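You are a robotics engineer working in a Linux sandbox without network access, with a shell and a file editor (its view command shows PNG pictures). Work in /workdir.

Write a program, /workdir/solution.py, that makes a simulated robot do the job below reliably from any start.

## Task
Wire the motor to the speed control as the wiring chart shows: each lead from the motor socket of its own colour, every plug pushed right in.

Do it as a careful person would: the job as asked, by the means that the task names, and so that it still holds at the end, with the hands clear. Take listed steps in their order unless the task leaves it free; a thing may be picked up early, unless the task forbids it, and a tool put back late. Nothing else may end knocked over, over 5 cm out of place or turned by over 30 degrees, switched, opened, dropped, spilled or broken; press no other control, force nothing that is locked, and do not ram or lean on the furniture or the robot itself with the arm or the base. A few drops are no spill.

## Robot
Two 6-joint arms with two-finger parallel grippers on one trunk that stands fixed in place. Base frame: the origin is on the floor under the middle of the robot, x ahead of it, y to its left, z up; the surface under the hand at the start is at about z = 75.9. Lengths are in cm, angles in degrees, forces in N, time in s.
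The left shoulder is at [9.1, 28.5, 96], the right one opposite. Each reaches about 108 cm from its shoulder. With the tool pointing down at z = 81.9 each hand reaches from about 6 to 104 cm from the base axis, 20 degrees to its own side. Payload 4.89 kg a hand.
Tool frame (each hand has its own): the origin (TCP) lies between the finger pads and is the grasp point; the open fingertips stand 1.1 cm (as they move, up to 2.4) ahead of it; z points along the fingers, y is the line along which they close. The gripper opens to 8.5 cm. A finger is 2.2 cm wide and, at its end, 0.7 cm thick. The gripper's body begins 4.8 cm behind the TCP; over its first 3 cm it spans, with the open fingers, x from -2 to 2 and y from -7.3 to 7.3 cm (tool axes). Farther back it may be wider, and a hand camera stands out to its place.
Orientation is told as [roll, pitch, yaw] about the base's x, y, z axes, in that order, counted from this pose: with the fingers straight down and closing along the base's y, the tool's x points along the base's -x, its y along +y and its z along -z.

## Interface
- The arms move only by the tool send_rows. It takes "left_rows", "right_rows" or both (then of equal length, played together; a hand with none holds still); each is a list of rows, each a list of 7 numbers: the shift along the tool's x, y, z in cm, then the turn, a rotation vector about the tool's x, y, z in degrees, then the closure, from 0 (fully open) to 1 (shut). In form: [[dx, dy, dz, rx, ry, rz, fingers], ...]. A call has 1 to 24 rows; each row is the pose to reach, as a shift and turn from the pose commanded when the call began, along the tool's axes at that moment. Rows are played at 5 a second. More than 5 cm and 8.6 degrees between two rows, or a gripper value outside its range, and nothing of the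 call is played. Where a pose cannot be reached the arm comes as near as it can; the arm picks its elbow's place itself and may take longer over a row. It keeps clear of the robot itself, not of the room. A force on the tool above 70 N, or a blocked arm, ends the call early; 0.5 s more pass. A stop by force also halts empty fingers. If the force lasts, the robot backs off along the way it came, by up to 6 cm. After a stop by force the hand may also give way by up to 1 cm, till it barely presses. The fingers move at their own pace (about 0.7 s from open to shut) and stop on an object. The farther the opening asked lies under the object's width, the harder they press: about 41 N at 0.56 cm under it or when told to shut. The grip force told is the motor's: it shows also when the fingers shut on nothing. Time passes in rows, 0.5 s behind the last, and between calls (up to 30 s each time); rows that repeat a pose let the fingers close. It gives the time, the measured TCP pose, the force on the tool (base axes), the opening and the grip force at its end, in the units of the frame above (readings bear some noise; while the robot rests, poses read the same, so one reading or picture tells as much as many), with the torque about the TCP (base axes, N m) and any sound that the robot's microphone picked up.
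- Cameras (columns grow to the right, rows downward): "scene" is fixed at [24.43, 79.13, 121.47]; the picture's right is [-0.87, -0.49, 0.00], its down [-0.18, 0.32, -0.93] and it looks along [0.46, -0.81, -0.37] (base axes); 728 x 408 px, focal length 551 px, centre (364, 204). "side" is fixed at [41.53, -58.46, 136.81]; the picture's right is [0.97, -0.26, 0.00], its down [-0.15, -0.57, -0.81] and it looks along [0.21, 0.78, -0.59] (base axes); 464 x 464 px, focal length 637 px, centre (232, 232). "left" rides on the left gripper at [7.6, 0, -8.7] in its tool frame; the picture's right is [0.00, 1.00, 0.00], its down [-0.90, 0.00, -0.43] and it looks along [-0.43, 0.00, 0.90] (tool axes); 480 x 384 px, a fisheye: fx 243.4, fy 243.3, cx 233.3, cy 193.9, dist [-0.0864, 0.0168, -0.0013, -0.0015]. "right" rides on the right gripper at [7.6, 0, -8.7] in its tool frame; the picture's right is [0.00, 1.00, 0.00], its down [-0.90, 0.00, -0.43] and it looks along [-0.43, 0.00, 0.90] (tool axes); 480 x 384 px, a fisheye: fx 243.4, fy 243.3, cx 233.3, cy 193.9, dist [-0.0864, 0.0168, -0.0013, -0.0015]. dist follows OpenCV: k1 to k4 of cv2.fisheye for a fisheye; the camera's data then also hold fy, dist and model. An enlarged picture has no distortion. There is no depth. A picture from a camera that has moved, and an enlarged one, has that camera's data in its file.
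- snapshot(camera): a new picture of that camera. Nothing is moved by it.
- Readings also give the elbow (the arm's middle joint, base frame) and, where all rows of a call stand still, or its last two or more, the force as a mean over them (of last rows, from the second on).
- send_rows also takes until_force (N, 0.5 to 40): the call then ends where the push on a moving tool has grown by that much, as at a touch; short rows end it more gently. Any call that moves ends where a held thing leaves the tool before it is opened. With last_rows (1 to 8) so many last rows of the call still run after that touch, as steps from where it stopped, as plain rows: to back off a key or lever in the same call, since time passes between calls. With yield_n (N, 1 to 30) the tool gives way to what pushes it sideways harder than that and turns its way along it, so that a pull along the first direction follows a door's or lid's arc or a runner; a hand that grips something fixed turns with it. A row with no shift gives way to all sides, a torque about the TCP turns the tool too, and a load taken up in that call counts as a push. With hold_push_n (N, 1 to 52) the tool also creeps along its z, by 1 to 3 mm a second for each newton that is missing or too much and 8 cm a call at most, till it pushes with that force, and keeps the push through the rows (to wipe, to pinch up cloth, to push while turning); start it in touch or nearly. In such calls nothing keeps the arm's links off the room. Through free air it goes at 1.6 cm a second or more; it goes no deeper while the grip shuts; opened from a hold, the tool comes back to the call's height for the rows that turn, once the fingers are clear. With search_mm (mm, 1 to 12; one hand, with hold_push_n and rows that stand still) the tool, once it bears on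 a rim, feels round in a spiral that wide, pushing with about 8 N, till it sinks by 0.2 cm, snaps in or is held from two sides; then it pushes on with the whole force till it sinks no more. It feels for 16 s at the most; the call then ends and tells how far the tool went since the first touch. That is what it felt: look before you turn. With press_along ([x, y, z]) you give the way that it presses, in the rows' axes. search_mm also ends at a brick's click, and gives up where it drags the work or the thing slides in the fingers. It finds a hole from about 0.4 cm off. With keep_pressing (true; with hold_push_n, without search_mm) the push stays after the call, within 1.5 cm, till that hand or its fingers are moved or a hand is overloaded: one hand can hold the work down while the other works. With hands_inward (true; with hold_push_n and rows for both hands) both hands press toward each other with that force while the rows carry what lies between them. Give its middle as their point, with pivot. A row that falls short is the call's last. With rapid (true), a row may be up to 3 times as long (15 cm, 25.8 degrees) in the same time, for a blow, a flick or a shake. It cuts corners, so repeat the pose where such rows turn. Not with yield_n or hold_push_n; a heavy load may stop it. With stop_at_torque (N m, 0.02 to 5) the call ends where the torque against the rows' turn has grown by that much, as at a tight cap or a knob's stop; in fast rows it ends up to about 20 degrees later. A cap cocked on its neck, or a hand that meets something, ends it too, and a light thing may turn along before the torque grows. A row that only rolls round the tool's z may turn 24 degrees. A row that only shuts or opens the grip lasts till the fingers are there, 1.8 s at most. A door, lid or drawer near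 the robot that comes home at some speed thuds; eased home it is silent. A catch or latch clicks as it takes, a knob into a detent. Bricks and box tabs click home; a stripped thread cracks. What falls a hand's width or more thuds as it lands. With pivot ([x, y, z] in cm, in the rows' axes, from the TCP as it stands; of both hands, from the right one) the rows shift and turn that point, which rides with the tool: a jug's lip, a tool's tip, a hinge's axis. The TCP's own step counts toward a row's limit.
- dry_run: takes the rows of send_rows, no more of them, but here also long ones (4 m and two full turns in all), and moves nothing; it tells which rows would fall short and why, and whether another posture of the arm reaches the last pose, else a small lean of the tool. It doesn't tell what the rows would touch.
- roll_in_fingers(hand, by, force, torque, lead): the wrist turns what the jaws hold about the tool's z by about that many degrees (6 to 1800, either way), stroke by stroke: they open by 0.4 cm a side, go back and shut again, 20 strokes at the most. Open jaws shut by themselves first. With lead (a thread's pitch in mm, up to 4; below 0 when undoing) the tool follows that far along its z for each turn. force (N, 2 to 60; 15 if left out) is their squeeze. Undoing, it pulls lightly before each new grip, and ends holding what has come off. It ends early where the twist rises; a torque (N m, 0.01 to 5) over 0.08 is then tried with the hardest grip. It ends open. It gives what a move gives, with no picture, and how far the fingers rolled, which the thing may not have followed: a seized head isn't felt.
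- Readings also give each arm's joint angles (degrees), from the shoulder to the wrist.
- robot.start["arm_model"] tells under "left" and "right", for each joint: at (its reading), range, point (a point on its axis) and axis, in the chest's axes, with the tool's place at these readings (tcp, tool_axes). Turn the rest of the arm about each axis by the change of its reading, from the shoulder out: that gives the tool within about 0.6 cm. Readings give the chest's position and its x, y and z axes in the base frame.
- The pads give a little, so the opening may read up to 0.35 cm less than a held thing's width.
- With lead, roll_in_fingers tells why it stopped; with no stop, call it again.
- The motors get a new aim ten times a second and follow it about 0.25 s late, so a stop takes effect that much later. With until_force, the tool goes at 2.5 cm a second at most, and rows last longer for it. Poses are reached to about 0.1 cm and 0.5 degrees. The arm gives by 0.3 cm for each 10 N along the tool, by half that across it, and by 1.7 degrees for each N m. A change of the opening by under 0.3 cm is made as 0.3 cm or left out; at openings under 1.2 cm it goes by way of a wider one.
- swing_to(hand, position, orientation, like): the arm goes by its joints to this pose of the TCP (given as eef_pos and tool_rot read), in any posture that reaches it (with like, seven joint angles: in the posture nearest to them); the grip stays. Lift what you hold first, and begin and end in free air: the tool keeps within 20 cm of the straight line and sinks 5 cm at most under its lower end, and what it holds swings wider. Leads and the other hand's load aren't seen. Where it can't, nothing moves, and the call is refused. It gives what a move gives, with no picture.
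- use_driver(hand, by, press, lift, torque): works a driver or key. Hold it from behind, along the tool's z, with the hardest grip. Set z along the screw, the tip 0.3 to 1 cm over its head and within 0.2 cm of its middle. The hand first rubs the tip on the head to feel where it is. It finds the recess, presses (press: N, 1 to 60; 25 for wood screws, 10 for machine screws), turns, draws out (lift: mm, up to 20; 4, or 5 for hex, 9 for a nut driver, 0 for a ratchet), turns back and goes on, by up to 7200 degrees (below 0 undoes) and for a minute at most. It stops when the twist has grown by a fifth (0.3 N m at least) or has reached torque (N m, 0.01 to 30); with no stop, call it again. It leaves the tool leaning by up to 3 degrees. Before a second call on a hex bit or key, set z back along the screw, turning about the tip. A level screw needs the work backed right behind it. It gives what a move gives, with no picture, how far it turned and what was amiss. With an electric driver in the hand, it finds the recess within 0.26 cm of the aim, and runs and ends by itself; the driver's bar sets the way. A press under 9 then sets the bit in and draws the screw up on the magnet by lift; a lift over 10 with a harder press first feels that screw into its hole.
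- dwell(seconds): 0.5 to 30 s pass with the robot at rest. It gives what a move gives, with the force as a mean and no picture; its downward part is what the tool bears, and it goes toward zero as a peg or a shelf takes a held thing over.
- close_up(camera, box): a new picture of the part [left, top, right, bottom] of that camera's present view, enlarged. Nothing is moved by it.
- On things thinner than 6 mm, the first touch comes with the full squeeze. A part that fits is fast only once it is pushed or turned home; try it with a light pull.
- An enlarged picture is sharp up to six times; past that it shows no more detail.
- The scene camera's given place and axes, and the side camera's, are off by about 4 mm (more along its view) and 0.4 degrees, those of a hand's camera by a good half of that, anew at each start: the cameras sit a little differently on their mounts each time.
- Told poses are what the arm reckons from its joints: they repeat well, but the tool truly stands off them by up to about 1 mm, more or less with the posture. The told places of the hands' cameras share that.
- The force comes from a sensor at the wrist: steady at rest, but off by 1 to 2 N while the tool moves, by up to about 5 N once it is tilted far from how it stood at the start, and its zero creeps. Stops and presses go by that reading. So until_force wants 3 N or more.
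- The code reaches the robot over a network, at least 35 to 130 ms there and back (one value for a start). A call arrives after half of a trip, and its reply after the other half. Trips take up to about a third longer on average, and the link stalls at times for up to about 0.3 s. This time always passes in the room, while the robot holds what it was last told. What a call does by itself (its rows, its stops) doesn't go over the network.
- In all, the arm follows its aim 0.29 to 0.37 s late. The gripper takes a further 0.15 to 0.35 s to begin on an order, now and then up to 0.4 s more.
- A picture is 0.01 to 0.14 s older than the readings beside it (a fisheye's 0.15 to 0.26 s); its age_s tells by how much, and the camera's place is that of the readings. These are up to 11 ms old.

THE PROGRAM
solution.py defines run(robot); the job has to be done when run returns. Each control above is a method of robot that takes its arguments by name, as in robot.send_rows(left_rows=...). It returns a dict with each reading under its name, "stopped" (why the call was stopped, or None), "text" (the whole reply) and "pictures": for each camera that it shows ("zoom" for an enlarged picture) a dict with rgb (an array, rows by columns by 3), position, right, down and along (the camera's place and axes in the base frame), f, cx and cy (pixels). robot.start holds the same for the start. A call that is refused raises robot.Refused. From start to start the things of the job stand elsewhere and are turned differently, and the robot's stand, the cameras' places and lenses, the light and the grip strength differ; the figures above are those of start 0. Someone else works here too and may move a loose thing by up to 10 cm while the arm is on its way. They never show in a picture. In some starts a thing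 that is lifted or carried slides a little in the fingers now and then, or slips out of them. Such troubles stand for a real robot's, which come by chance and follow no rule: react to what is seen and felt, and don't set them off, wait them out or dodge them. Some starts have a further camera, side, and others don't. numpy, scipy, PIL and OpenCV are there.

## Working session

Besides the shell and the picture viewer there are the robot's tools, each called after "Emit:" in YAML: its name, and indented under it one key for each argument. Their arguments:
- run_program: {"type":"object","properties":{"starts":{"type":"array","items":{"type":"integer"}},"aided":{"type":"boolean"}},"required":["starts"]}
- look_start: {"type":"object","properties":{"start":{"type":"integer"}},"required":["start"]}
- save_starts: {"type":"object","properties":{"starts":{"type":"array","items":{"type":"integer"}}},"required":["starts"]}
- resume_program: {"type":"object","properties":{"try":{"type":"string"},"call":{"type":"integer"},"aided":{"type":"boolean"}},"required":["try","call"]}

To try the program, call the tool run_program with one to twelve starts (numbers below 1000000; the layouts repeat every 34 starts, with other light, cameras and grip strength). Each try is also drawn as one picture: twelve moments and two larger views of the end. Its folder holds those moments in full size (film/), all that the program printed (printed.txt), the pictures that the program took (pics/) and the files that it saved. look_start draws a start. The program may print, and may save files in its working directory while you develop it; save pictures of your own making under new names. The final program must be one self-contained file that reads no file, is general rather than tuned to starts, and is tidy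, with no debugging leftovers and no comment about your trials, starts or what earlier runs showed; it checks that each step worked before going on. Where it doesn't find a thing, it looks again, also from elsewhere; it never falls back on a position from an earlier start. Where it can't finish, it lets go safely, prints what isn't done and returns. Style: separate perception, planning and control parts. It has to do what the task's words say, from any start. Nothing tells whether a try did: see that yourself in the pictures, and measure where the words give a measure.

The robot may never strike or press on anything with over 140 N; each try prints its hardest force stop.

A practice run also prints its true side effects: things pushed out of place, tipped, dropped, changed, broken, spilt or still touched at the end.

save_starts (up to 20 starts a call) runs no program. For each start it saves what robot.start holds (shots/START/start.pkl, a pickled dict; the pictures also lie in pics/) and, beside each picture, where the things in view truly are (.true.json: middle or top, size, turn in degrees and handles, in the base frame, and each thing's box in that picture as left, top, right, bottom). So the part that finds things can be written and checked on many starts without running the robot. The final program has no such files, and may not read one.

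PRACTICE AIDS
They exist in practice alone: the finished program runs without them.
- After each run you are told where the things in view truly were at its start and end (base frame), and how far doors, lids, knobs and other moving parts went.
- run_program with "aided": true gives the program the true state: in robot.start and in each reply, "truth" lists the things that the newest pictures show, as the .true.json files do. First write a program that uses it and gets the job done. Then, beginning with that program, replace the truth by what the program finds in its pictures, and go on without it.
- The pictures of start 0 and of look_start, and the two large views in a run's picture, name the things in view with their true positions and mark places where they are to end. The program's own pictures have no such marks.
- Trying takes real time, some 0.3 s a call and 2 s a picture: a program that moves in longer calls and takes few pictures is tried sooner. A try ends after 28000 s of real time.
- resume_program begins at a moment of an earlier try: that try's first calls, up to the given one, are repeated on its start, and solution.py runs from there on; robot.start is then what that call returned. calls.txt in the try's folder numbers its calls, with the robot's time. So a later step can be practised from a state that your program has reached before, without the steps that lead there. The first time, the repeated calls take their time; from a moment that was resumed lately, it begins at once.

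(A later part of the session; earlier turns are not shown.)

```bash
cd /workdir; python3 dev/odd.py runs/029_* | cut -c1-520
```

```text
== 029_start119 15 tries 
#34    [bla -8.1 -38.0 -79 1.06] motor 0 | grasp right [2.4 0 0 ] | down [-0.05 -0.05 0.01] | grip 1.32 28.8 | ! heard: thud | FAULT drop <[-9.53 -33.51 9.81]|[0.2 0.1 -59.14]> 0
#38    [bla -9.3 3.0 88 0.9] control 0 | grasp right [2.4 0.2 0 ] | down [-0.05 0.03 -0.02] | grip 1.32 28.6 | held [0.1 -0.01 0.05 -0.79] 1.17 | FAULT drop <[-8.86 -7.19 9.8]|[0 0.5 -0.04]> 0 | carry True 0 None
#43 (t3)   [bla -8.4 -2.6 -140 0.69] control 1 | grasp right [2.4 2.97 0 <[0.25 0 -2.22]|[7.0 0 0]>] | down [0.02 -0.03 -0.01] | grip 1.32 28.8 | carry 1.32 @5 FORCE| spot -7.5 -4.51 | carry 1.32 @4 FORCE
   . .h DROP .(t0) X X X .h(t-8) .(t-5) . . . FAKE(t1) . .h(t13)
== 029_start122 35 tries 
#26    [red -4.4 -29.0 -61 0.94] motor 0 | grasp left [2.4 0.49 0 <[0.25 0 -2.22]|[-7.0 0 0]>] | down [-0.02 0 0.09] | grip 1.31 27.8 | held [0.19 0.02 0.04 3.99] 1.04 | held [0.09 -0.01 0.04 4.46] 1.14 | held [0.14 0.02 0.04 4.44] 1.15 | FAULT drop <[-5.85 -23.06 6.15]|[-0.2 -4.5 -0.25]> 0 | carry True 0 None
#33 (t4)   [red -5.1 -25.2 -20 1.05] motor 1 | grasp left [2.4 0 0 ] | down [-0.01 -0.01 -0.07] | grip 1.29 27.9 | ! heard: thud | FAULT drop <[-8.96 -23.87 9.81]|[0.1 0.1 -12.95]> 0
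#65 (t-37)   [bla -12.0 11.2 -119 0.84] control 1 | grasp left [2.4 0 0 ] | down [0.04 -0.02 -0.07] | grip 1.84 28.5
#76 (t-27)   [bla -11.5 5.8 29 0.76] control 2 | grasp left [2.4 0.57 0 <[0.25 0 -2.22]|[-7.0 0 0]>] | down [-0.01 0.07 -0.03] | grip 1.79 27.7
#134 (t8)   [bla -17.9 4.6 13 0.87] motor 1 | grasp right [2.4 0.3 0 <[0.25 0 -2.22]|[0 6.0 0]>] | down [-0.05 -0.03 -0.01] | grip 1.84 27.7
#143 (t-27)   [bla -18.0 4.7 12 0.86] motor 2 | grasp right [2.4 0.56 0 <[0.25 0 -2.22]|[-7.0 0 0]>] | down [-0.04 0.05 0.09] | grip 1.89 27.5
#152 (t9)   [bla -18.0 4.7 15 0.84] motor 3 | grasp right [1.9 1.14 0 <[0.25 0 -2.22]|[0 6.0 0]>] | down [0.01 0.11 0.06] | grip 1.84 27.9
#166 (t-18)   [bla -15.4 4.9 9 0.72] motor 5 | grasp left [1.9 1.11 0 ] | down [0.06 0.03 -0.03] | grip 1.84 28.2
#171 (t21)   [bla -15.4 4.9 10 0.75] motor 6 | grasp left [2.4 0.8 0 <[0.7 0 -2.22]|[0 0 0]>] | down [-0.02 -0.03 -0.01] | grip 0.16 20.4
#183 (t-18)   [bla -15.6 5.2 9 0.75] motor 7 | grasp left [2.4 0.95 0 <[0.25 0 -2.22]|[-7.0 6.0 0]>] | down [-0.01 0 -0.01] | grip 1.79 28.0
#188 (t10)   [bla -20.1 2.8 -99 0.74] motor 8 | grasp right [2.4 0.82 0 <[0.7 0 -2.22]|[0 0 0]>] | down [-0.1 0.01 0.1] | grip 0.32 27.8
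#193 (t-20)   [bla -15.2 5.4 10 0.75] motor 9 | grasp left [3.8 8.06 0 <[0.3 0 -2.52]|[-14.0 0 -90]>] | down [-0.04 0.04 -0.37] True | grip 0 18.0
#198 (t-8)   [bla -15.5 4.6 169 0.66] motor 10 | grasp left [2.4 1.35 0 <[0.7 0 -2.22]|[0 0 0]>] | down [-0.04 0.03 0.03] | grip 1.84 28.5
#203 (t-19)   [bla -15.5 4.6 169 0.67] motor 11 | grasp left [1.9 0.87 0 <[0.25 0 -2.22]|[0 6.0 0]>] | down [0.01 -0.06 0.01] | grip 1.84 27.6
#208 (t-7)   [bla -14.6 5.2 1 0.7] motor 12 | grasp left [2.4 0.91 0 <[0.25 0 -2.22]|[-7.0 0 0]>] | down [-0.02 0.03 0.05] | grip 1.79 28.0
#213 (t-21)   [bla -14.4 5.1 9 0.67] motor 13 | grasp left [2.4 0.28 0 ] | down [-0.07 0.01 -0.01] | grip 1.84 28.0
#218 (t-35)   [bla -14.4 5.2 8 0.67] motor 14 | grasp left [3.8 7.89 0 <[0.3 0 -2.52]|[0 0 90]>] | down [-0.03 -0.13 -0.15] | grip 0 22.4
#227 (t-20)   [bla -14.7 4.4 -5 0.83] motor 15 | grasp left [2.4 0.92 0 <[-0.1 0 -2.22]|[7.0 0 0]>] | down [0.1 -0.09 0] | grip 1.84 27.3
#232 (t18)   [bla -14.4 4.8 0 0.74] motor 16 | grasp left [2.4 0.69 0 <[0.25 0 -2.22]|[0 6.0 0]>] | down [-0.04 -0.02 -0.02] | grip 1.4 27.7 | held [-0.23 0.09 -0.02 -8.32] 0.93 | held [-0.16 0.17 -0.01 -3.95] 0.94 | held [-0.19 0.11 -0.03 -3.54] 0.94 | hole 0.05 1.01 | p0.07:-0.07 p0.09:-0.06 p-0.12:-0.02 p0.28:0 p0.1:0 p0.03:0.01 p-0.18:0.08 held [0.49 -0.13 -0.66 -22.81] 0.98 | held [0.5 -0.13 -0.65 -23.87] 1.05 | held [0.41 -0.14 -0.58 -28.06] 1.15 | spot -11.0 9.35
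#244 (t-16)   [bla -11.4 4.6 -50 0.71] motor 17 | grasp left [2.4 1.04 0 <[0.7 0 -2.22]|[0 6.0 0]>] | down [0.03 0.02 0.05] | grip 1.31 27.3 | held [0.07 0.05 0.08 -11.47] 0.86 True | held [-0.1 0 -0.03 11.91] 0.84 True | held [-0.47 0.01 0.03 19.48] 0.91 True | spot -11.0 10.28
   . S .(t-7) X X . SHORT(t1) DROP X FAKE X .h(t20) . .h . . X X X S(t-3) X X .(t-2) X X X X X X X X X X X .(t-2)
== 029_start72 15 tries 
#90 (t0)   [whi -11.0 12.8 70 0.78] control 1 | grasp right [2.4 0.11 0 ] | down [-0.05 0 0.02] | grip 1.32 42.0 | held [-0.03 -0.02 0.01 0.18] 0.77 | hole -0.01 1.25 | p0.01:0.48 push 1.36 True | push 1.02 | rock 1.45 True [-3.2 3.8 0.2]
   S S SHORT(t-7) . FAKE(t6) . . .h . . S .(t-1) S X .(t-2)
== 029_start73 20 tries 
#26 (t0)   [blu -6.2 -21.7 -101 1.08] motor 2 | grasp left [2.4 0.82 0 <[0.25 0 -2.22]|[0 6.0 0]>] | down [0.05 0.01 -0.02] | grip 1.33 22.3 | ! heard: thud | FAULT drop <[-10.38 -16.81 9.83]|[0.1 -6.2 -31.66]> 0
#95    [whi -12.3 -25.5 -78 0.67] motor 0 | grasp left [2.4 0.83 0 <[-0.1 0 -2.22]|[0 0 0]>] | down [0.02 0.06 0.03] | grip 1.33 23.3 | held [0.02 -0.08 -0.02 -0.37] 0.84 | FAULT drop <[-6.18 -19.31 9.95]|[-0.1 0.4 0.24]> 0 | carry True 0 None
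#100 (t-22)   [whi -5.7 -20.7 -19 0.95] motor 1 | grasp left [2.4 0.45 0 <[0.7 0 -2.22]|[0 0 0]>] | down [-0.04 -0.02 0] | grip 1.84 22.6
#131 (t-27)   [whi -6.9 -20.5 -17 0.8] motor 3 | grasp right [2.4 0.26 0 ] | down [-0.04 -0.03 0.04] | grip 1.33 23.4 | held [0.72 -0.18 0.03 -2.45] 0.16 | held [0.74 0.11 0.07 -3.27] 0.31 | held [1.53 -0.07 0.34 -9.31] 0.67 | spot -8.0 -18.88 | carry 1.33 @7 FORCE| ! heard: pop, thud
#156 (t-1)   [whi -8.3 -20.2 -20 0.9] motor 5 | grasp left [2.4 0.77 0 <[0.7 0 -2.22]|[0 0 0]>] | down [0 0 -0.09] | grip 1.33 22.4 | held [-0.02 -0.06 0.04 -0.23] 0.9 | hole -0.03 1.3 | p-0.07:0.46 FAULT short 0.79 | push 1.29 | rock 1.54 True [-7.1 -1.6 2.4]
   S DROP(t-7) X .(t-1) S . . .(t-2) . . . X X FAKE(t18) . . X S(t0) .(t-1) X
== 029_start76 10 tries Not done: the yellow lead is not plugged into the control box.
Not done: the yellow lead is not plugged into the motor box.
#21    [blu -7.0 -25.0 -89 1.01] motor 0 | grasp right [2.4 0.24 0 ] | down [-0.05 -0.03 -0.02] | grip 1.33 28.2 | ! heard: thud, thud | held [0.07 -0.04 0 -1.01] 1.16 | FAULT drop <[-4.78 -15.66 6.12]|[0.1 1.0 0.18]> 0 | carry True 0 None
#96    [bla -11.7 -33.2 -112 1.06] motor 0 | grasp right [2.4 0 0 ] | down [-0.05 -0.05 0.06] | grip 1.33 27.7 | held [-0.08 -0.03 -0.02 -0.49] 1.19 | hole 0 1.12 | p0.06:0.42 push 1.39 True | haul yellow None | haul yellow None
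   . FAKE X .h(t1) . SHORT S .h(t0) . X
== 029_start77 17 tries Not done: the white lead is not plugged into the motor box.
#65    [whi -16.6 19.3 89 0.74] control 0 | grasp left [2.4 1.96 0 <[0.25 0 -2.29]|[-14.0 0 0]>] | down [-0.02 0.04 0.02] | grip 1.41 29.1 | held [-0.1 -0.08 -0.03 -0.03] 0.73 True | held [-0.09 -0.09 0 0.14] 0.82 True | held [-0.11 -0.1 -0.03 0.22] 0.67 True | spot -8.0 19.15
#83 (t0)   [whi -11.7 12.6 61 0.71] control 1 | grasp left [2.4 0.49 0 <[0.25 0 -2.22]|[-7.0 0 0]>] | down [0.01 0.03 -0.04] | grip 1.37 29.3 | held [0 -0.06 -0.01 0.15] 0.68 True | held [-0.01 -0.1 -0.01 0.27] 0.82 True | held [-0.02 -0.08 0 0.2] 0.79 True | spot -9.5 12.4
#91 (t-6)   [whi -9.5 12.7 59 0.74] control 2 | grasp left [2.4 0.82 0 <[0.25 0 -2.22]|[0 6.0 0]>] | down [-0.03 0.08 -0.01] | grip 1.29 30.1 | held [-0.01 -0.07 0.03 0.12] 1.04 True | held [-0.02 -0.07 0.03 0.21] 0.99 True | held [-0.01 -0.06 0.04 0.39] 0.86 True | spot -7.0 12.56
#99 (t1)   [whi -6.9 12.7 58 0.74] control 3 | grasp left [2.4 0.23 0 ] | down [-0.02 0.05 -0.06] | grip 1.33 29.7 | ! heard: thud | FAULT drop <[-11.4 7.85 9.84]|[0.1 0 9.69]> 0
#109 (t0)   [whi -9.4 12.3 50 0.73] control 5 | grasp left [2.4 0.6 0 <[0.7 0 -2.22]|[0 0 0]>] | down [0.02 0.03 0.01] | grip 1.33 29.8 | held [-0.04 -0.08 -0.01 -0.19] 0.9 | hole 0.01 1.24 | p0.02:0.5 push 1.39 True | push 1.44 True | haul white None
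   SHORT p2h(t-9) . . . . . DROP .(t0) X DROP FAKE(t-1) X X X S(t-1) X
== 029_start80 12 tries 
#82    [yel -14.2 2.5 84 0.79] control 0 | grasp right [2.4 0 0 ] | down [0.04 0.07 0] | grip 1.27 25.0 | held [-0.02 0.05 -0.01 -0.45] 1.08 | hole -0.12 1.23 | p0:0.44 FAULT short 0.78 | push 1.32 | rock 1.52 True [-8.2 0.1 2.2]
   S .(t-1) . .h p2h(t-9) .h . . . DROP .(t-7) X
== 029_start87 15 tries 
#46    [red -7.5 -24.3 -57 0.95] motor 0 | grasp left [2.4 0.14 0 ] | down [-0.04 0.02 0.04] | grip 1.32 29.9 | held [0.2 -0.12 0.03 5.65] 1.09 | held [0.17 -0.09 0.03 5.71] 1.16 | held [0.15 -0.06 0.03 5.68] 1.13 | hole -0.03 1.2 | p-0.07:0.47 push 1.17 | rock 1.57 True [-7.8 -7.6 -2.0]
#64 (t0)   [bla -7.8 -35.8 -59 1.05] motor 1 | grasp left [2.4 0 0 ] | down [-0.06 -0.03 0.01] | grip 1.28 29.4 | held [-0.03 -0.07 0.01 2.12] 1.18 | held [-0.03 -0.07 0 2.11] 1.18 | held [-0.04 -0.09 0.01 2.11] 1.17 | FAULT drop <[-5.5 -26.52 7.1]|[-0.1 -2.0 0.15]> 0 | carry True 0 None
#97    [yel -16.2 -35.2 -81 0.99] motor 0 | grasp left [2.4 0 0 ] | down [-0.02 -0.04 -0.06] | grip 1.28 29.8 | held [-0.08 -0.04 -0.02 -0.72] 1.13 | hole -0.03 1.2 | p0.03:0.44 push 1.4 True | push 1.43 True
   S DROP(t2) .(t0) S . .(t-7) X . DROP X .(t-6) SHORT . . X
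```

```bash
cd /workdir; wc -l src/*.py; ls runs | tail -20
```

```text
  108 src/10_head.py
  110 src/20_picture.py
  151 src/30_boxes.py
  252 src/40_plugs.py
   88 src/50_reach.py
  262 src/60_plan.py
  139 src/70_arm.py
  466 src/80_job.py
 1576 total
023_start90
023_start91
024_start83
024_start84
024_start85
024_start86
024_start88
024_start89
025_start85
026_start88
027_start85
028_start88
029_start119
029_start122
029_start72
029_start73
029_start76
029_start77
029_start80
029_start87
```

```bash
cd /workdir; cat src/10_head.py src/20_picture.py src/80_job.py
```

```text
"""Wire the motor to the speed control with five patch leads, as the wiring chart shows.

Lengths are in cm, angles in degrees, forces in N. The file has three parts:
perception (pictures in, places out), planning (places in, poses out) and control
(everything that talks to the robot).
"""
import itertools
from dataclasses import dataclass

import cv2
import numpy as np
from scipy import ndimage
from scipy.optimize import least_squares, linear_sum_assignment
from scipy.spatial.transform import Rotation

COLOURS = ("red", "blue", "yellow", "black", "white")

# The bench's height, and how far its front edge is from the faces of the boxes.
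BENCH_Z, BENCH_FRONT = 75.9, 19.5

# The two boxes.
BOX_HALF_WIDTH, BOX_DEPTH, BOX_HEIGHT = 9.4, 8.0, 7.03
SOCKET_PITCH, SOCKET_HEIGHT, DISC_RADIUS, HOLE_RADIUS = 3.6, 4.0, 1.18, 0.2
PATCH_SETBACK, NAME_SETBACK, NAME_HEIGHT = 4.58, 1.38, 5.92

# A plug, measured from the middle of its body; the pin points forward.
BODY_HALF_LENGTH, BODY_HALF_WIDTH, PIN_LENGTH, SLEEVE_LENGTH = 1.5, 0.65, 1.4, 1.0
CORD_RADIUS, CORD_LENGTH = 0.2, 36.0

UP = np.array([0.0, 0.0, 1.0])


# ======================================================================================
# Geometry
# ======================================================================================

def turn(axis, degrees):
    return Rotation.from_euler(axis, degrees, degrees=True).as_matrix()


def wrap(degrees):
    return (degrees + 180.0) % 360.0 - 180.0


def heading(vector):
    return float(np.degrees(np.arctan2(vector[1], vector[0])))


@dataclass
class Frame:
    """An origin with three axes (the columns of a rotation)."""
    origin: np.ndarray
    axes: np.ndarray

    @staticmethod
    def level(origin, yaw):
        return Frame(np.array(origin, float), turn("z", yaw))

    @property
    def yaw(self):
        return heading(self.axes[:, 0])

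    def point(self, x, y=0.0, z=0.0):
        return self.outer(np.stack(np.broadcast_arrays(x, y, z), -1))

    def outer(self, local):
        return self.origin + np.asarray(local) @ self.axes.T

    def inner(self, points):
        return (np.asarray(points) - self.origin) @ self.axes

    def shifted(self, shift):
        return Frame(self.origin + shift, self.axes)

    def moved(self, x, y=0.0, z=0.0):
        return Frame(self.point(x, y, z), self.axes)

    def holding(self, local):
        """The frame that is given as `local` in this one."""
        return Frame(self.outer(local.origin), self.axes @ local.axes)

    def relative(self, other):
        """`other` as seen from this frame."""
        return Frame(self.inner(other.origin), self.axes.T @ other.axes)

    def inverse(self):
        return Frame(-self.origin @ self.axes, self.axes.T)


@dataclass
class Block:
    """A solid that spans three ranges along a frame's axes."""
    frame: Frame
    xs: tuple
    ys: tuple
    zs: tuple

    @property
    def corners(self):
        return self.frame.outer(list(itertools.product(self.xs, self.ys, self.zs)))

    def distance(self, points):
        """From the solid to the nearest of the points; below 0 if one is inside."""
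        local, limits = self.frame.inner(points), np.array([self.xs, self.ys, self.zs])
        beyond = np.maximum(limits[:, 0] - local, local - limits[:, 1])
        return float((np.linalg.norm(np.maximum(beyond, 0), axis=-1) + np.minimum(beyond.max(-1), 0)).min())


# ======================================================================================
# Perception
# ======================================================================================

class Picture:
    """An image together with the camera that took it."""

    def __init__(self, data):
        self.rgb = np.asarray(data["rgb"], np.float32)
        self.frame = Frame(np.array(data["position"], float),
                           np.column_stack([data["right"], data["down"], data["along"]]))
        self.focal = np.array([data["f"], data.get("fy", data["f"])])
        self.centre = np.array([data["cx"], data["cy"]]) - 0.5
        self.dist = data["dist"] if data.get("model") == "fisheye" else None

    def pixels(self, local):
        """Where points that are given in the camera's own frame appear."""
        across, depth = local[..., :2], local[..., 2:]
        if self.dist is None:
            return self.centre + self.focal * across / np.maximum(depth, 1e-3)
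        radius = np.maximum(np.linalg.norm(across, axis=-1, keepdims=True), 1e-9)
        angle = np.minimum(np.arctan2(radius, depth), 1.4)
        bent = angle * (1 + sum(k * angle ** (2 * i + 2) for i, k in enumerate(self.dist)))
        return self.centre + self.focal * across / radius * bent

    def project(self, points):
        return self.pixels(self.frame.inner(points))

    def sample(self, points, image=None):
        """The image at a 2D array of points, and which of them lie inside it."""
        at = self.project(points).astype(np.float32)
        height, width = self.rgb.shape[:2]
        inside = (at >= 0).all(-1) & (at <= [width - 1, height - 1]).all(-1)
        at = np.clip(at, -2, max(height, width) + 1)
        return cv2.remap(self.rgb if image is None else image, at[..., 0], at[..., 1],
                         cv2.INTER_LINEAR, borderMode=cv2.BORDER_REPLICATE), inside


def ramp(value, low, high):
    return np.clip((value - low) / (high - low), 0.0, 1.0)


def hues(rgb):
    """How red, blue and yellow each pixel is, from 0 to 1."""
    r, g, b = rgb[..., 0], rgb[..., 1], rgb[..., 2]
    top = rgb.max(-1) + 0.04 * rgb.max()
    return {"red": ramp((r - np.maximum(g, b) - np.maximum(g - b, 0)) / top, 0.15, 0.4),
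            "blue": ramp((b - np.maximum(r, 0.5 * (r + g))) / top, 0.12, 0.35),
            "yellow": ramp((np.minimum(r, g) - b - 0.5 * np.abs(r - g)) / top, 0.13, 0.33)}


def name_colours(samples):
    """Names five colour samples, each differently; also gives the worst fit, from 0 to 1."""
    samples = np.asarray(samples, float)
    brightest = samples[samples.min(1).argmax()]
    balanced = samples / np.maximum(brightest, 1.0)
    fit = hues(balanced)
    fit["black"] = 1 - ramp(balanced.max(1), 0.3, 0.6)
    fit["white"] = ramp(balanced.min(1), 0.6, 0.95)
    table = np.column_stack([fit[colour] for colour in COLOURS])
    rows, columns = linear_sum_assignment(-table)
    return [COLOURS[c] for c in columns], float(table[rows, columns].min())


def find_charts(picture):
    """Likely frames of the speed control, found by the colour patches on its top, with their scores.

    A box's frame stands on the bench under its middle socket; x points into the box.
    """
    step, top_z = 0.3, BENCH_Z + BOX_HEIGHT
    x, y = np.meshgrid(np.arange(-20, 125, step), np.arange(-115, 115, step), indexing="ij")
    ground = np.dstack([x, y, np.full_like(x, top_z)])
    flat, inside = picture.sample(ground)
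    blobs = []
    for strength in hues(flat).values():
        mask = ndimage.binary_opening((strength > 0.6) & inside, np.ones((4, 4)))
        _, _, stats, middles = cv2.connectedComponentsWithStats(mask.astype(np.uint8))
        areas = stats[:, cv2.CC_STAT_AREA] * step ** 2
        blobs.append([ground[0, 0, :2] + step * m[::-1] for m in middles[(areas > 2.5) & (areas < 10)]])
    found = []
    for trio in map(np.array, itertools.product(*blobs)):
        if np.ptp(trio, axis=0).max() > 5 * SOCKET_PITCH:
            continue
        for places in itertools.permutations(range(-2, 3), 3):
            design = np.column_stack([np.ones(3), places])
            middle, stride = np.linalg.lstsq(design, trio, rcond=None)[0]
            miss = np.abs(design @ [middle, stride] - trio).max() + abs(np.linalg.norm(stride) - SOCKET_PITCH)
            box = Frame.level([*middle, BENCH_Z], heading(stride) - 90).moved(-PATCH_SETBACK)
            if miss < 0.6 and box.axes[:, 0] @ box.origin > 0:
                found.append((name_colours(chart_patches(picture, box))[1] * chart_paper(picture, box) - 0.5 * miss, box))
    return sorted((f for f in found if f[0] > 0.3), key=lambda f: -f[0])


def chart_patches(picture, control):
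    """The colours of the chart's five patches, from right to left."""
    x, y = np.meshgrid(PATCH_SETBACK + np.linspace(-0.6, 0.6, 7), np.linspace(-0.7, 0.7, 7))
    return [np.median(picture.sample(control.point(x, y + k * SOCKET_PITCH, BOX_HEIGHT))[0], axis=(0, 1))
            for k in range(-2, 3)]


def chart_paper(picture, control):
    """How evenly white the chart is before and behind each of its patches, from 0 to 1."""
    levels = []
    for k, rows in itertools.product(range(-2, 3), (np.linspace(0.8, 3.0, 9), np.linspace(6.1, 7.3, 5))):
        x, y = np.meshgrid(rows, k * SOCKET_PITCH + np.linspace(-1.5, 1.5, 13))
        paper, inside = picture.sample(control.point(x, y, BOX_HEIGHT))
        levels.append(np.percentile(paper.min(-1) * inside, 70))
    return float(ramp(min(levels) / max(*levels, 1.0), 0.4, 0.8))


class Job:
    """Finds the boxes, reads the chart and plugs the leads in one end at a time."""

    def __init__(self, robot):
        self.robot = robot
        self.arms = [Arm(robot, side) for side in ("left", "right")]
        self.active, self.workers = None, []
        self.boxes, self.sockets = {}, []
        self.view, self.loose, self.mirages = None, [], []

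    def use(self, arm):
        """Clears the bench for one arm."""
        for other in self.arms:
            if other is not arm:
                other.park()
        self.active = arm
        return arm

    @property
    def bench(self):
        return self.boxes["control"]

    @property
    def solids(self):
        return fixtures(self.boxes) + [plug_solid(s.seat) for s in self.sockets if s.filled]

    # ---------------------------------------------------------------- boxes and chart

    def chart_guesses(self):
        """Where the speed control may be: by the first pictures, then by looking round."""
        def ranked(pictures):
            found = [f for data in pictures.values() for f in find_charts(Picture(data))]
            return [frame for _, frame in sorted(found, key=lambda f: -f[0])[:3]]

        yield from ranked(self.robot.start["pictures"])
        self.use(None)
        for camera in set(self.robot.start["pictures"]) - {arm.side for arm in self.arms}:
            yield from ranked(self.robot.snapshot(camera=camera)["pictures"])
        for arm, yaw in itertools.product(self.arms, (0, -45, 45)):
            self.use(None)
            arm.go(Frame(arm.pose.origin, turn("z", yaw) @ turn("y", -30)), settle=2)
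            yield from ranked(self.robot.snapshot(camera=arm.side)["pictures"])

    def find_boxes(self):
        for guess in self.chart_guesses():
            arm = max(self.arms, key=lambda a: a.reach.margin(camera_at(guess.point(-19, -8, 36), guess.yaw)))
            pose = overview_pose(arm.reach, guess, -8, lean=20)
            if pose is None:
                continue
            self.use(arm).open_to(FULL_OPENING)
            arm.travel(pose, settle=2)
            picture = arm.look(Block(guess, (0, BOX_DEPTH), (-35, 14), (0, BOX_HEIGHT)).corners)
            for _, control in find_charts(picture)[:1]:
                motor = find_motor_box(picture, control)
                if motor is not None and self.read_boxes({"control": control, "motor": motor}):
                    return True
        return False

    def read_boxes(self, guesses):
        """Measures both boxes and reads which colour goes into each of their sockets."""
        def ease(arm, name):
            return min(arm.reach.margin(pose) for pose in survey_poses(guesses[name]))

        self.boxes, self.sockets, self.workers = dict(guesses), [], []
        for arm in self.arms:
            arm.sightings, arm.reach.obstacles = [], [booth(guesses["control"])]
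        for name, read in (("control", read_chart), ("motor", socket_colours)):
            picture = self.survey(max(self.arms, key=lambda arm: ease(arm, name)), name)
            if picture is None:
                return False
            colours, sureness = read(picture, self.boxes[name])
            log(name, self.boxes[name].origin, self.boxes[name].yaw, colours, sureness)
            if sureness < 0.3:
                return False
            self.sockets += [Socket(name, colour, Frame(point, self.boxes[name].axes))
                             for colour, point in zip(colours, socket_points(self.boxes[name]))]
        for arm in self.arms:
            name = max(guesses, key=lambda name: ease(arm, name))
            if arm not in self.workers and ease(arm, name) > 0:
                self.survey(arm, name)
        return True

    def survey(self, arm, name):
        """Measures a box and how the arm's camera sits; gives a picture of the box, or None."""
        box, sightings = self.boxes[name], []
        self.use(arm).open_to(FULL_OPENING)
        for pose in survey_poses(box):
            if arm.reach.allows(pose) and arm.travel(pose, settle=2):
                picture = arm.look(Block(box, (0, 6), (-10.5, 10.5), (2, BOX_HEIGHT)).corners)
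                pixels, clarity = find_sockets(picture, box, 1.5)
                sightings.append(Sighting(name, picture, picture.told, pixels, clarity > 0.9))
                log('survey', arm.side, name, clarity)
        if len(sightings) < 2 or not np.any([s.clear for s in sightings], axis=0).all():
            return None
        boxes, error, misfit = fit_survey(arm.sightings + sightings, self.boxes)
        log('fit', arm.side, error, misfit * 1000)
        if misfit > 0.003:
            return None
        if not any(s.box == name for s in self.sockets):
            self.boxes[name] = boxes[name]
        arm.sightings += sightings
        arm.mount_error = error
        if arm not in self.workers:
            self.workers.append(arm)
        picture = sightings[0].picture
        picture.frame = remounted(picture.told, error)
        return picture

    # ---------------------------------------------------------------- loose plugs

    def find_plugs(self):
        """Looks for the loose plugs, from more sides while some are missing."""
        wanted = [s.colour for s in self.sockets if not s.filled]
        middle = self.bench.inner(self.boxes["motor"].origin)[1] / 2
        self.loose, self.view = [], None
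        for y, strips in ((middle, (-27, 0, 27)), (middle - 20, (-18, 4)), (middle + 20, (-4, 22))):
            arm = self.active if self.view is None else max(
                self.workers, key=lambda a: a.reach.margin(camera_at(self.bench.point(-19, y, 36), self.bench.yaw)))
            pose = overview_pose(arm.reach, self.bench, y)
            if pose is None:
                continue
            self.use(arm).open_to(FULL_OPENING)
            arm.travel(pose, settle=2)
            pictures = [arm.look(Block(self.bench, (-20, 1), (y + s - 15, y + s + 15), (0,)).corners) for s in strips]
            view = BenchView(pictures, self.bench, (-24, 4), (y + strips[0] - 20, y + strips[-1] + 20), 0.15, self.solids)
< truncated lines 344-381 >
...eturn again, view
        self.mirages.append(plug)
        return None, view

    def pick_up(self, arm, plug, grasp):
        """Closes the fingers on a lying plug; gives its frame in the hand, or None."""
        above, landing, place = grasp.way_in
        arm.open_to(grasp.opening)
        if not arm.travel(above):
            return None
        arm.move(landing, step=0.5, until_force=5)
        if grasp.entry and np.linalg.norm(arm.pose.origin - landing.origin) < 0.55:
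            arm.move(place.shifted(arm.pose.origin - landing.origin), step=0.4, until_force=5)
        log('down', arm.pose.relative(place).origin, arm.reading['stopped'] is not None)
        if np.linalg.norm(arm.pose.origin - place.origin) < 0.6:
            arm.grip(0)
            log('grip', arm.opening, arm.reading[arm.side + '_grasp_force'])
            if arm.holds_plug:
                return Frame(arm.pose.inner(plug.frame.origin) * [1, 0, 1], grasp.grip.axes)
        arm.release(grasp.opening)
        return None

    def carry(self, arm, *goals):
        """Takes the held plug through these hand poses, gently; tells whether it came along."""
        arrived = arm.move(*goals, step=0.5, until_force=7, settle=2)
        log('carry', arrived, arm.opening, arm.reading['stopped'])
        return arrived and arm.holds_plug

    def carry_over(self, arm, goal):
        """Carries the plug to a hand pose, at a height where it passes over everything on the bench."""
        rise = max(CARRY_Z - arm.pose.origin[2], 0)
        lifted = arm.pose.moved(-0.2 * rise, 0, rise)
        return self.carry(arm, lifted, goal.shifted(UP * max(CARRY_Z - goal.origin[2], 0)), goal)

    def lay_down(self, arm, plug, grip, socket):
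        """Lays the held plug on a clear spot, from which it can be taken to its socket."""
        takers = self.takers(socket)
        solids = self.solids + [plug_solid(other.frame) for other in self.loose]

        def is_usable(spot):
            leave, take = holding_pose(spot, grip), holding_pose(spot, grip_of())
            return (arm.reach.allows(leave, 0.5) and any(a.reach.allows(take, 1.5) for a in takers)
                    and min(clearance(leave, arm.opening + 1, solids), clearance(take, 2.4, solids)) > 0.4)

        spot = next(filter(is_usable, free_spots(plug, self.bench, self.view, self.sockets)), None)
        log('spot', spot and self.bench.relative(spot))
        if spot is not None:
            lifted = arm.pose.shifted(self.bench.axes @ [-2.0, 0, 1.7])
            goal = holding_pose(spot.shifted(1.7 * UP), grip)
            midway = Frame((lifted.origin + goal.origin) / 2, goal.axes)
            if np.linalg.norm(goal.origin - lifted.origin) < 12 and clearance(midway, arm.opening, self.solids) > 0.5:
                self.carry(arm, lifted, goal)
            else:
                self.carry_over(arm, goal)
        self.let_go(arm)

    def let_go(self, arm):
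        """Lowers whatever the fingers hold to the bench, opens them and lifts the hand."""
        if arm.closure == 1 and arm.opening > 0.1:
            lowest = BENCH_Z + FINGER_REACH + OVER_CORDS
            if not arm.move(arm.pose.shifted(UP * (lowest - arm.pose.origin[2])), step=0.3, until_force=3):
                arm.move(arm.pose.shifted(0.15 * UP))
        arm.release()

    # ---------------------------------------------------------------- plugging in

    def takers(self, socket):
        """The arms that can put a plug into a socket."""
        return [arm for arm in self.workers if lean_to_reach(arm.reach, socket) is not None]

    def choose_arm(self, plug, socket):
        def fitness(arm):
            takes = max(arm.reach.margin(holding_pose(plug.frame, grip_of(about))) for about in (0, 180))
            gives = arm.reach.margin(holding_pose(socket.seat, grip_of()))
            return takes > 0, arm in self.takers(socket), min(takes, gives, 3.0), arm is self.active
        return max(self.workers, key=fitness)

    def connect(self, plug, socket):
        """One try at getting a plug into its socket; it may only get the plug to a better place."""
        arm = self.use(self.choose_arm(plug, socket))
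        plug, view = self.look_closely(arm, plug, socket.tries)
        if plug is None:
            return
        solids = self.solids + [plug_solid(other.frame) for other in self.loose]
        grasp = plan_grasp(plug, arm.reach, solids, snags(self.loose, self.sockets), view,
                           lean_to_reach(arm.reach, socket) or 0, socket.tries)
        log('grasp', arm.side, grasp and (grasp.opening, grasp.cost, grasp.entry, grasp.hand.relative(plug.frame)))
        if grasp is None:
            self.make_room(plug)
            return
        grip = self.pick_up(arm, plug, grasp)
        if grip is None:
            return
        for trust in (1.0, 0.15):
            if not (can_insert(arm.reach, socket, grip, self.solids)
                    and self.carry_over(arm, holding_pose(socket.seat.moved(-10.4, 0, 3.6), grip))):
                break
            seen = self.check_grip(arm, grip, socket, trust)
            if seen is None:
                break
            grip = seen
            if can_insert(arm.reach, socket, grip, self.solids) and self.insert(arm, socket, grip):
                return
        if arm.holds_plug:
            self.lay_down(arm, plug, grip, socket)
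        else:
            self.let_go(arm)

    def check_grip(self, arm, grip, socket, trust):
        """How the plug sits in the hand now, or None if no plug of the socket's colour shows there.

        What looks odd is checked against other backgrounds.
        """
        fits = []
        for margin in (0.0, 0.9, 0.9):
            if margin and not self.carry(arm, arm.pose.shifted(-1.1 * UP)):
                return None
            expected = arm.pose.holding(grip)
            picture = arm.look(Block(expected, (-2.8 - margin, 3.8 + margin), (-1.2, 1.2), (-0.7, 0.7)).corners)
            change, clarity = fit_held(picture, expected, trust)
            log('held', change, clarity, held_colour(picture, expected.moved(*change[:3])) != socket.colour)
            colour = held_colour(picture, expected.moved(*change[:3]))
            if colour == socket.colour and clarity > 0.55 - 0.05 * socket.tries:
                fits.append((clarity, change))
                if not margin and (np.abs(change) < [0.3, 0.25, 0.1, 1.5]).all():
                    break
        if not fits:
            return None
        clearest, change = max(fits, key=lambda fit: fit[0])
        if sum(clarity > clearest - 0.25 for clarity, _ in fits) == 3:
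            change = np.median([change for _, change in fits], axis=0)
        return grip.holding(Frame(change[:3], turn("y", change[3])))

    def insert(self, arm, socket, grip):
        """Feels the held plug into the hole and pushes it home; if that fails the hand backs off."""
        def pose(depth, y=0.0, z=0.0):
            return holding_pose(socket.seat.moved(depth - PIN_LENGTH, y, z), grip)

        if not self.carry(arm, pose(-2.4, 0, 3.6), pose(-2.4), pose(-1.3)):
            return False
        hole, clarity = find_hole(self.look_at_hole(arm, socket), socket.frame)
        y = socket.frame.inner(hole)[1] if clarity > 0.8 else 0.0
        log('hole', y, clarity)
        for dy, dz in PROBES:
            arm.move(pose(-0.5, y + dy, dz), pose(0.65, y + dy, dz), step=0.15, until_force=9)
            log('probe', dy, dz, socket.frame.inner(arm.pose.holding(grip).point(2.9)), arm.reading['stopped'] is not None)
            if socket.depth_of(arm.pose.holding(grip)) > 0.3 and self.push_home(arm, socket, grip):
                return True
            if socket.depth_of(arm.pose.holding(grip)) > PAST_RIM or not arm.holds_plug:
                break
            arm.move(pose(-0.6, y + dy, dz), step=0.5)
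        arm.move(pose(-3.0), step=0.5)
        return False

    def push_home(self, arm, socket, grip):
        """Pushes a plug whose pin is in the hole till it snaps in, rocking it if it binds, and lets go."""
        arm.hears("snap")
        arm.move(arm.pose.shifted(2.0 * socket.frame.axes[:, 0]), step=0.2, until_force=20)
        home = arm.hears("snap")
        log('push', socket.depth_of(arm.pose.holding(grip)), home)
        if not home and socket.depth_of(arm.pose.holding(grip)) > PAST_RIM:
            pin = arm.pose.holding(grip).moved(BODY_HALF_LENGTH + 1.0)
            arm.move(*(pin.holding(Frame(np.array([push, 0, 0]), turn("y", pitch))).holding(pin.relative(arm.pose))
                       for push, pitch in ROCKING))
            home = arm.hears("snap")
            log('rock', socket.depth_of(arm.pose.holding(grip)), home, arm.force)
        if home:
            socket.filled = True
            arm.release()
        return home

    def look_at_hole(self, arm, socket):
        return arm.look(Block(socket.frame, (0,), (-2, 2), (-2, 2)).corners)

    # ---------------------------------------------------------------- checking

    def look_from(self, pose):
        """The arm that gets its camera to a pose most easily, now there."""
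        arm = self.use(max(self.workers, key=lambda a: (min(a.reach.margin(pose), 1.0), a is self.active)))
        arm.open_to(FULL_OPENING)
        arm.travel(pose, settle=2)
        return arm

    def check_seats(self):
        """Looks at every filled socket and sees to those that are not; tells whether all were fine."""
        fine = True
        for name, box in self.boxes.items():
            unchecked = [s for s in self.sockets if s.filled and s.box == name]
            for y in (0, 6, -6):
                if not unchecked:
                    break
                arm = self.look_from(camera_at(box.point(-5, y, 25), box.yaw, 12))
                picture = arm.look(Block(box, (-6, 1), (-9, 9), (SOCKET_HEIGHT,)).corners)
                gaps = [seat_gap(picture, socket.seat) for socket in unchecked]
                log('seats', name, gaps)
                for socket, (gap, clarity) in zip(unchecked, gaps):
                    if clarity > 0.85 and gap > 0.28:
                        self.push_again(socket, gap)
                        fine = False
                unchecked = [socket for socket, (_, clarity) in zip(unchecked, gaps) if clarity <= 0.85]
            for socket in unchecked:
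                arm = self.look_from(survey_poses(socket.frame.moved(0, 0, -SOCKET_HEIGHT))[0])
                if find_hole(self.look_at_hole(arm, socket), socket.frame)[1] > 0.95:
                    socket.filled = fine = False
        return fine

    def take_seated(self, socket, gap=0.0):
        """Closes the fingers on a plug that is in a socket; gives the arm, and the plug's frame in the hand or None."""
        arm = self.use(max(self.workers, key=lambda a: a.reach.margin(holding_pose(socket.seat, grip_of()))))
        grip = grip_of(lean=lean_to_reach(arm.reach, socket) or 0, offset=-0.4)
        hand = holding_pose(socket.seat.moved(-gap), grip)
        arm.open_to(2.2)
        if arm.travel(hand.moved(0, 0, 6)) and arm.move(hand, step=0.5, until_force=5):
            arm.grip(0)
            if arm.holds_plug:
                return arm, grip
        arm.release()
        return arm, None

    def push_again(self, socket, gap):
        """Pushes a plug home that stands out of its socket."""
        arm, grip = self.take_seated(socket, gap)
        if grip is not None and not self.push_home(arm, socket, grip):
            arm.release()

    def make_room(self, plug):
        """Unplugs the plug that stands over a lying one and keeps the hand from it."""
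        def apart(socket):
            return np.linalg.norm((socket.seat.point(-1) - plug.frame.origin)[:2])

        socket = min((s for s in self.sockets if s.filled and apart(s) < 6), key=apart, default=None)
        log('room', socket and socket.colour)
        if socket is None:
            return
        arm, grip = self.take_seated(socket)
        if grip is not None:
            arm.move(arm.pose.shifted(-3.0 * socket.frame.axes[:, 0]), step=0.3, until_force=20)
            if arm.holds_plug and socket.depth_of(arm.pose.holding(grip)) < -0.5:
                socket.filled = False
                self.lay_down(arm, Plug(socket.colour, socket.seat, 1.0), grip, socket)
            else:
                arm.release()

    def haul_in(self, socket):
        """Draws in the plug for a socket if it hangs over the bench's edge; tells whether its cord was seen there."""
        cord = self.view.cord_across(socket.colour, 1.8 - BENCH_FRONT)
        log('haul', socket.colour, cord and self.bench.relative(cord))
        if cord is None:
            return False
        pinch, *way = haul_poses(cord, socket, partner_of(socket, self.sockets))
        arm = self.use(max(self.workers, key=lambda a: min(map(a.reach.margin, (pinch, *way)))))
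        arm.open_to(2.8)
        if arm.travel(pinch.moved(0, 0, 7)) and arm.move(pinch, step=0.3, until_force=4):
            arm.grip(0)
            log('pinch', arm.opening, arm.pose.relative(pinch))
            for pose in way:
                if arm.opening > 0.1:
                    arm.move(pose, step=0.5, until_force=4)
                    log('hauled', arm.opening, self.bench.relative(arm.pose), arm.reading['stopped'])
        self.let_go(arm)
        return True

    # ---------------------------------------------------------------- the whole job

    def wire(self):
        for _ in range(MAX_TRIES):
            empty = [socket for socket in self.sockets if not socket.filled]
            if not empty or [arm for arm in self.arms if arm.hears("pop")]:
                if self.check_seats() and not empty:
                    return
                continue
            self.find_plugs()
            pairs = pair_up(self.loose, self.sockets)
            if pairs:
                plug, socket = next_pair(pairs, self.sockets)
                log('NEXT', self, [plug], socket.box, socket.tries)
                self.connect(plug, socket)
                socket.tries += 1
            elif not any(map(self.haul_in, empty)):
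                if not self.mirages:
                    return
                self.mirages = []

    def finish(self):
        """Lets go of whatever is still held, takes the hands away and tells what is not done."""
        for arm in self.arms:
            if arm.closure == 1:
                self.let_go(arm)
        self.use(None)
        if len(self.sockets) < 2 * len(COLOURS):
            print("Not done: the wiring chart and the motor's sockets could not be read.")
        for socket in self.sockets:
            if not socket.filled:
                print(f"Not done: the {socket.colour} lead is not plugged into the {socket.box} box.")


def run(robot):
    job = Job(robot)
    try:
        if job.find_boxes():
            job.wire()
    except robot.Refused as refusal:
        print("The robot refused a call:", refusal)
    job.finish()
```

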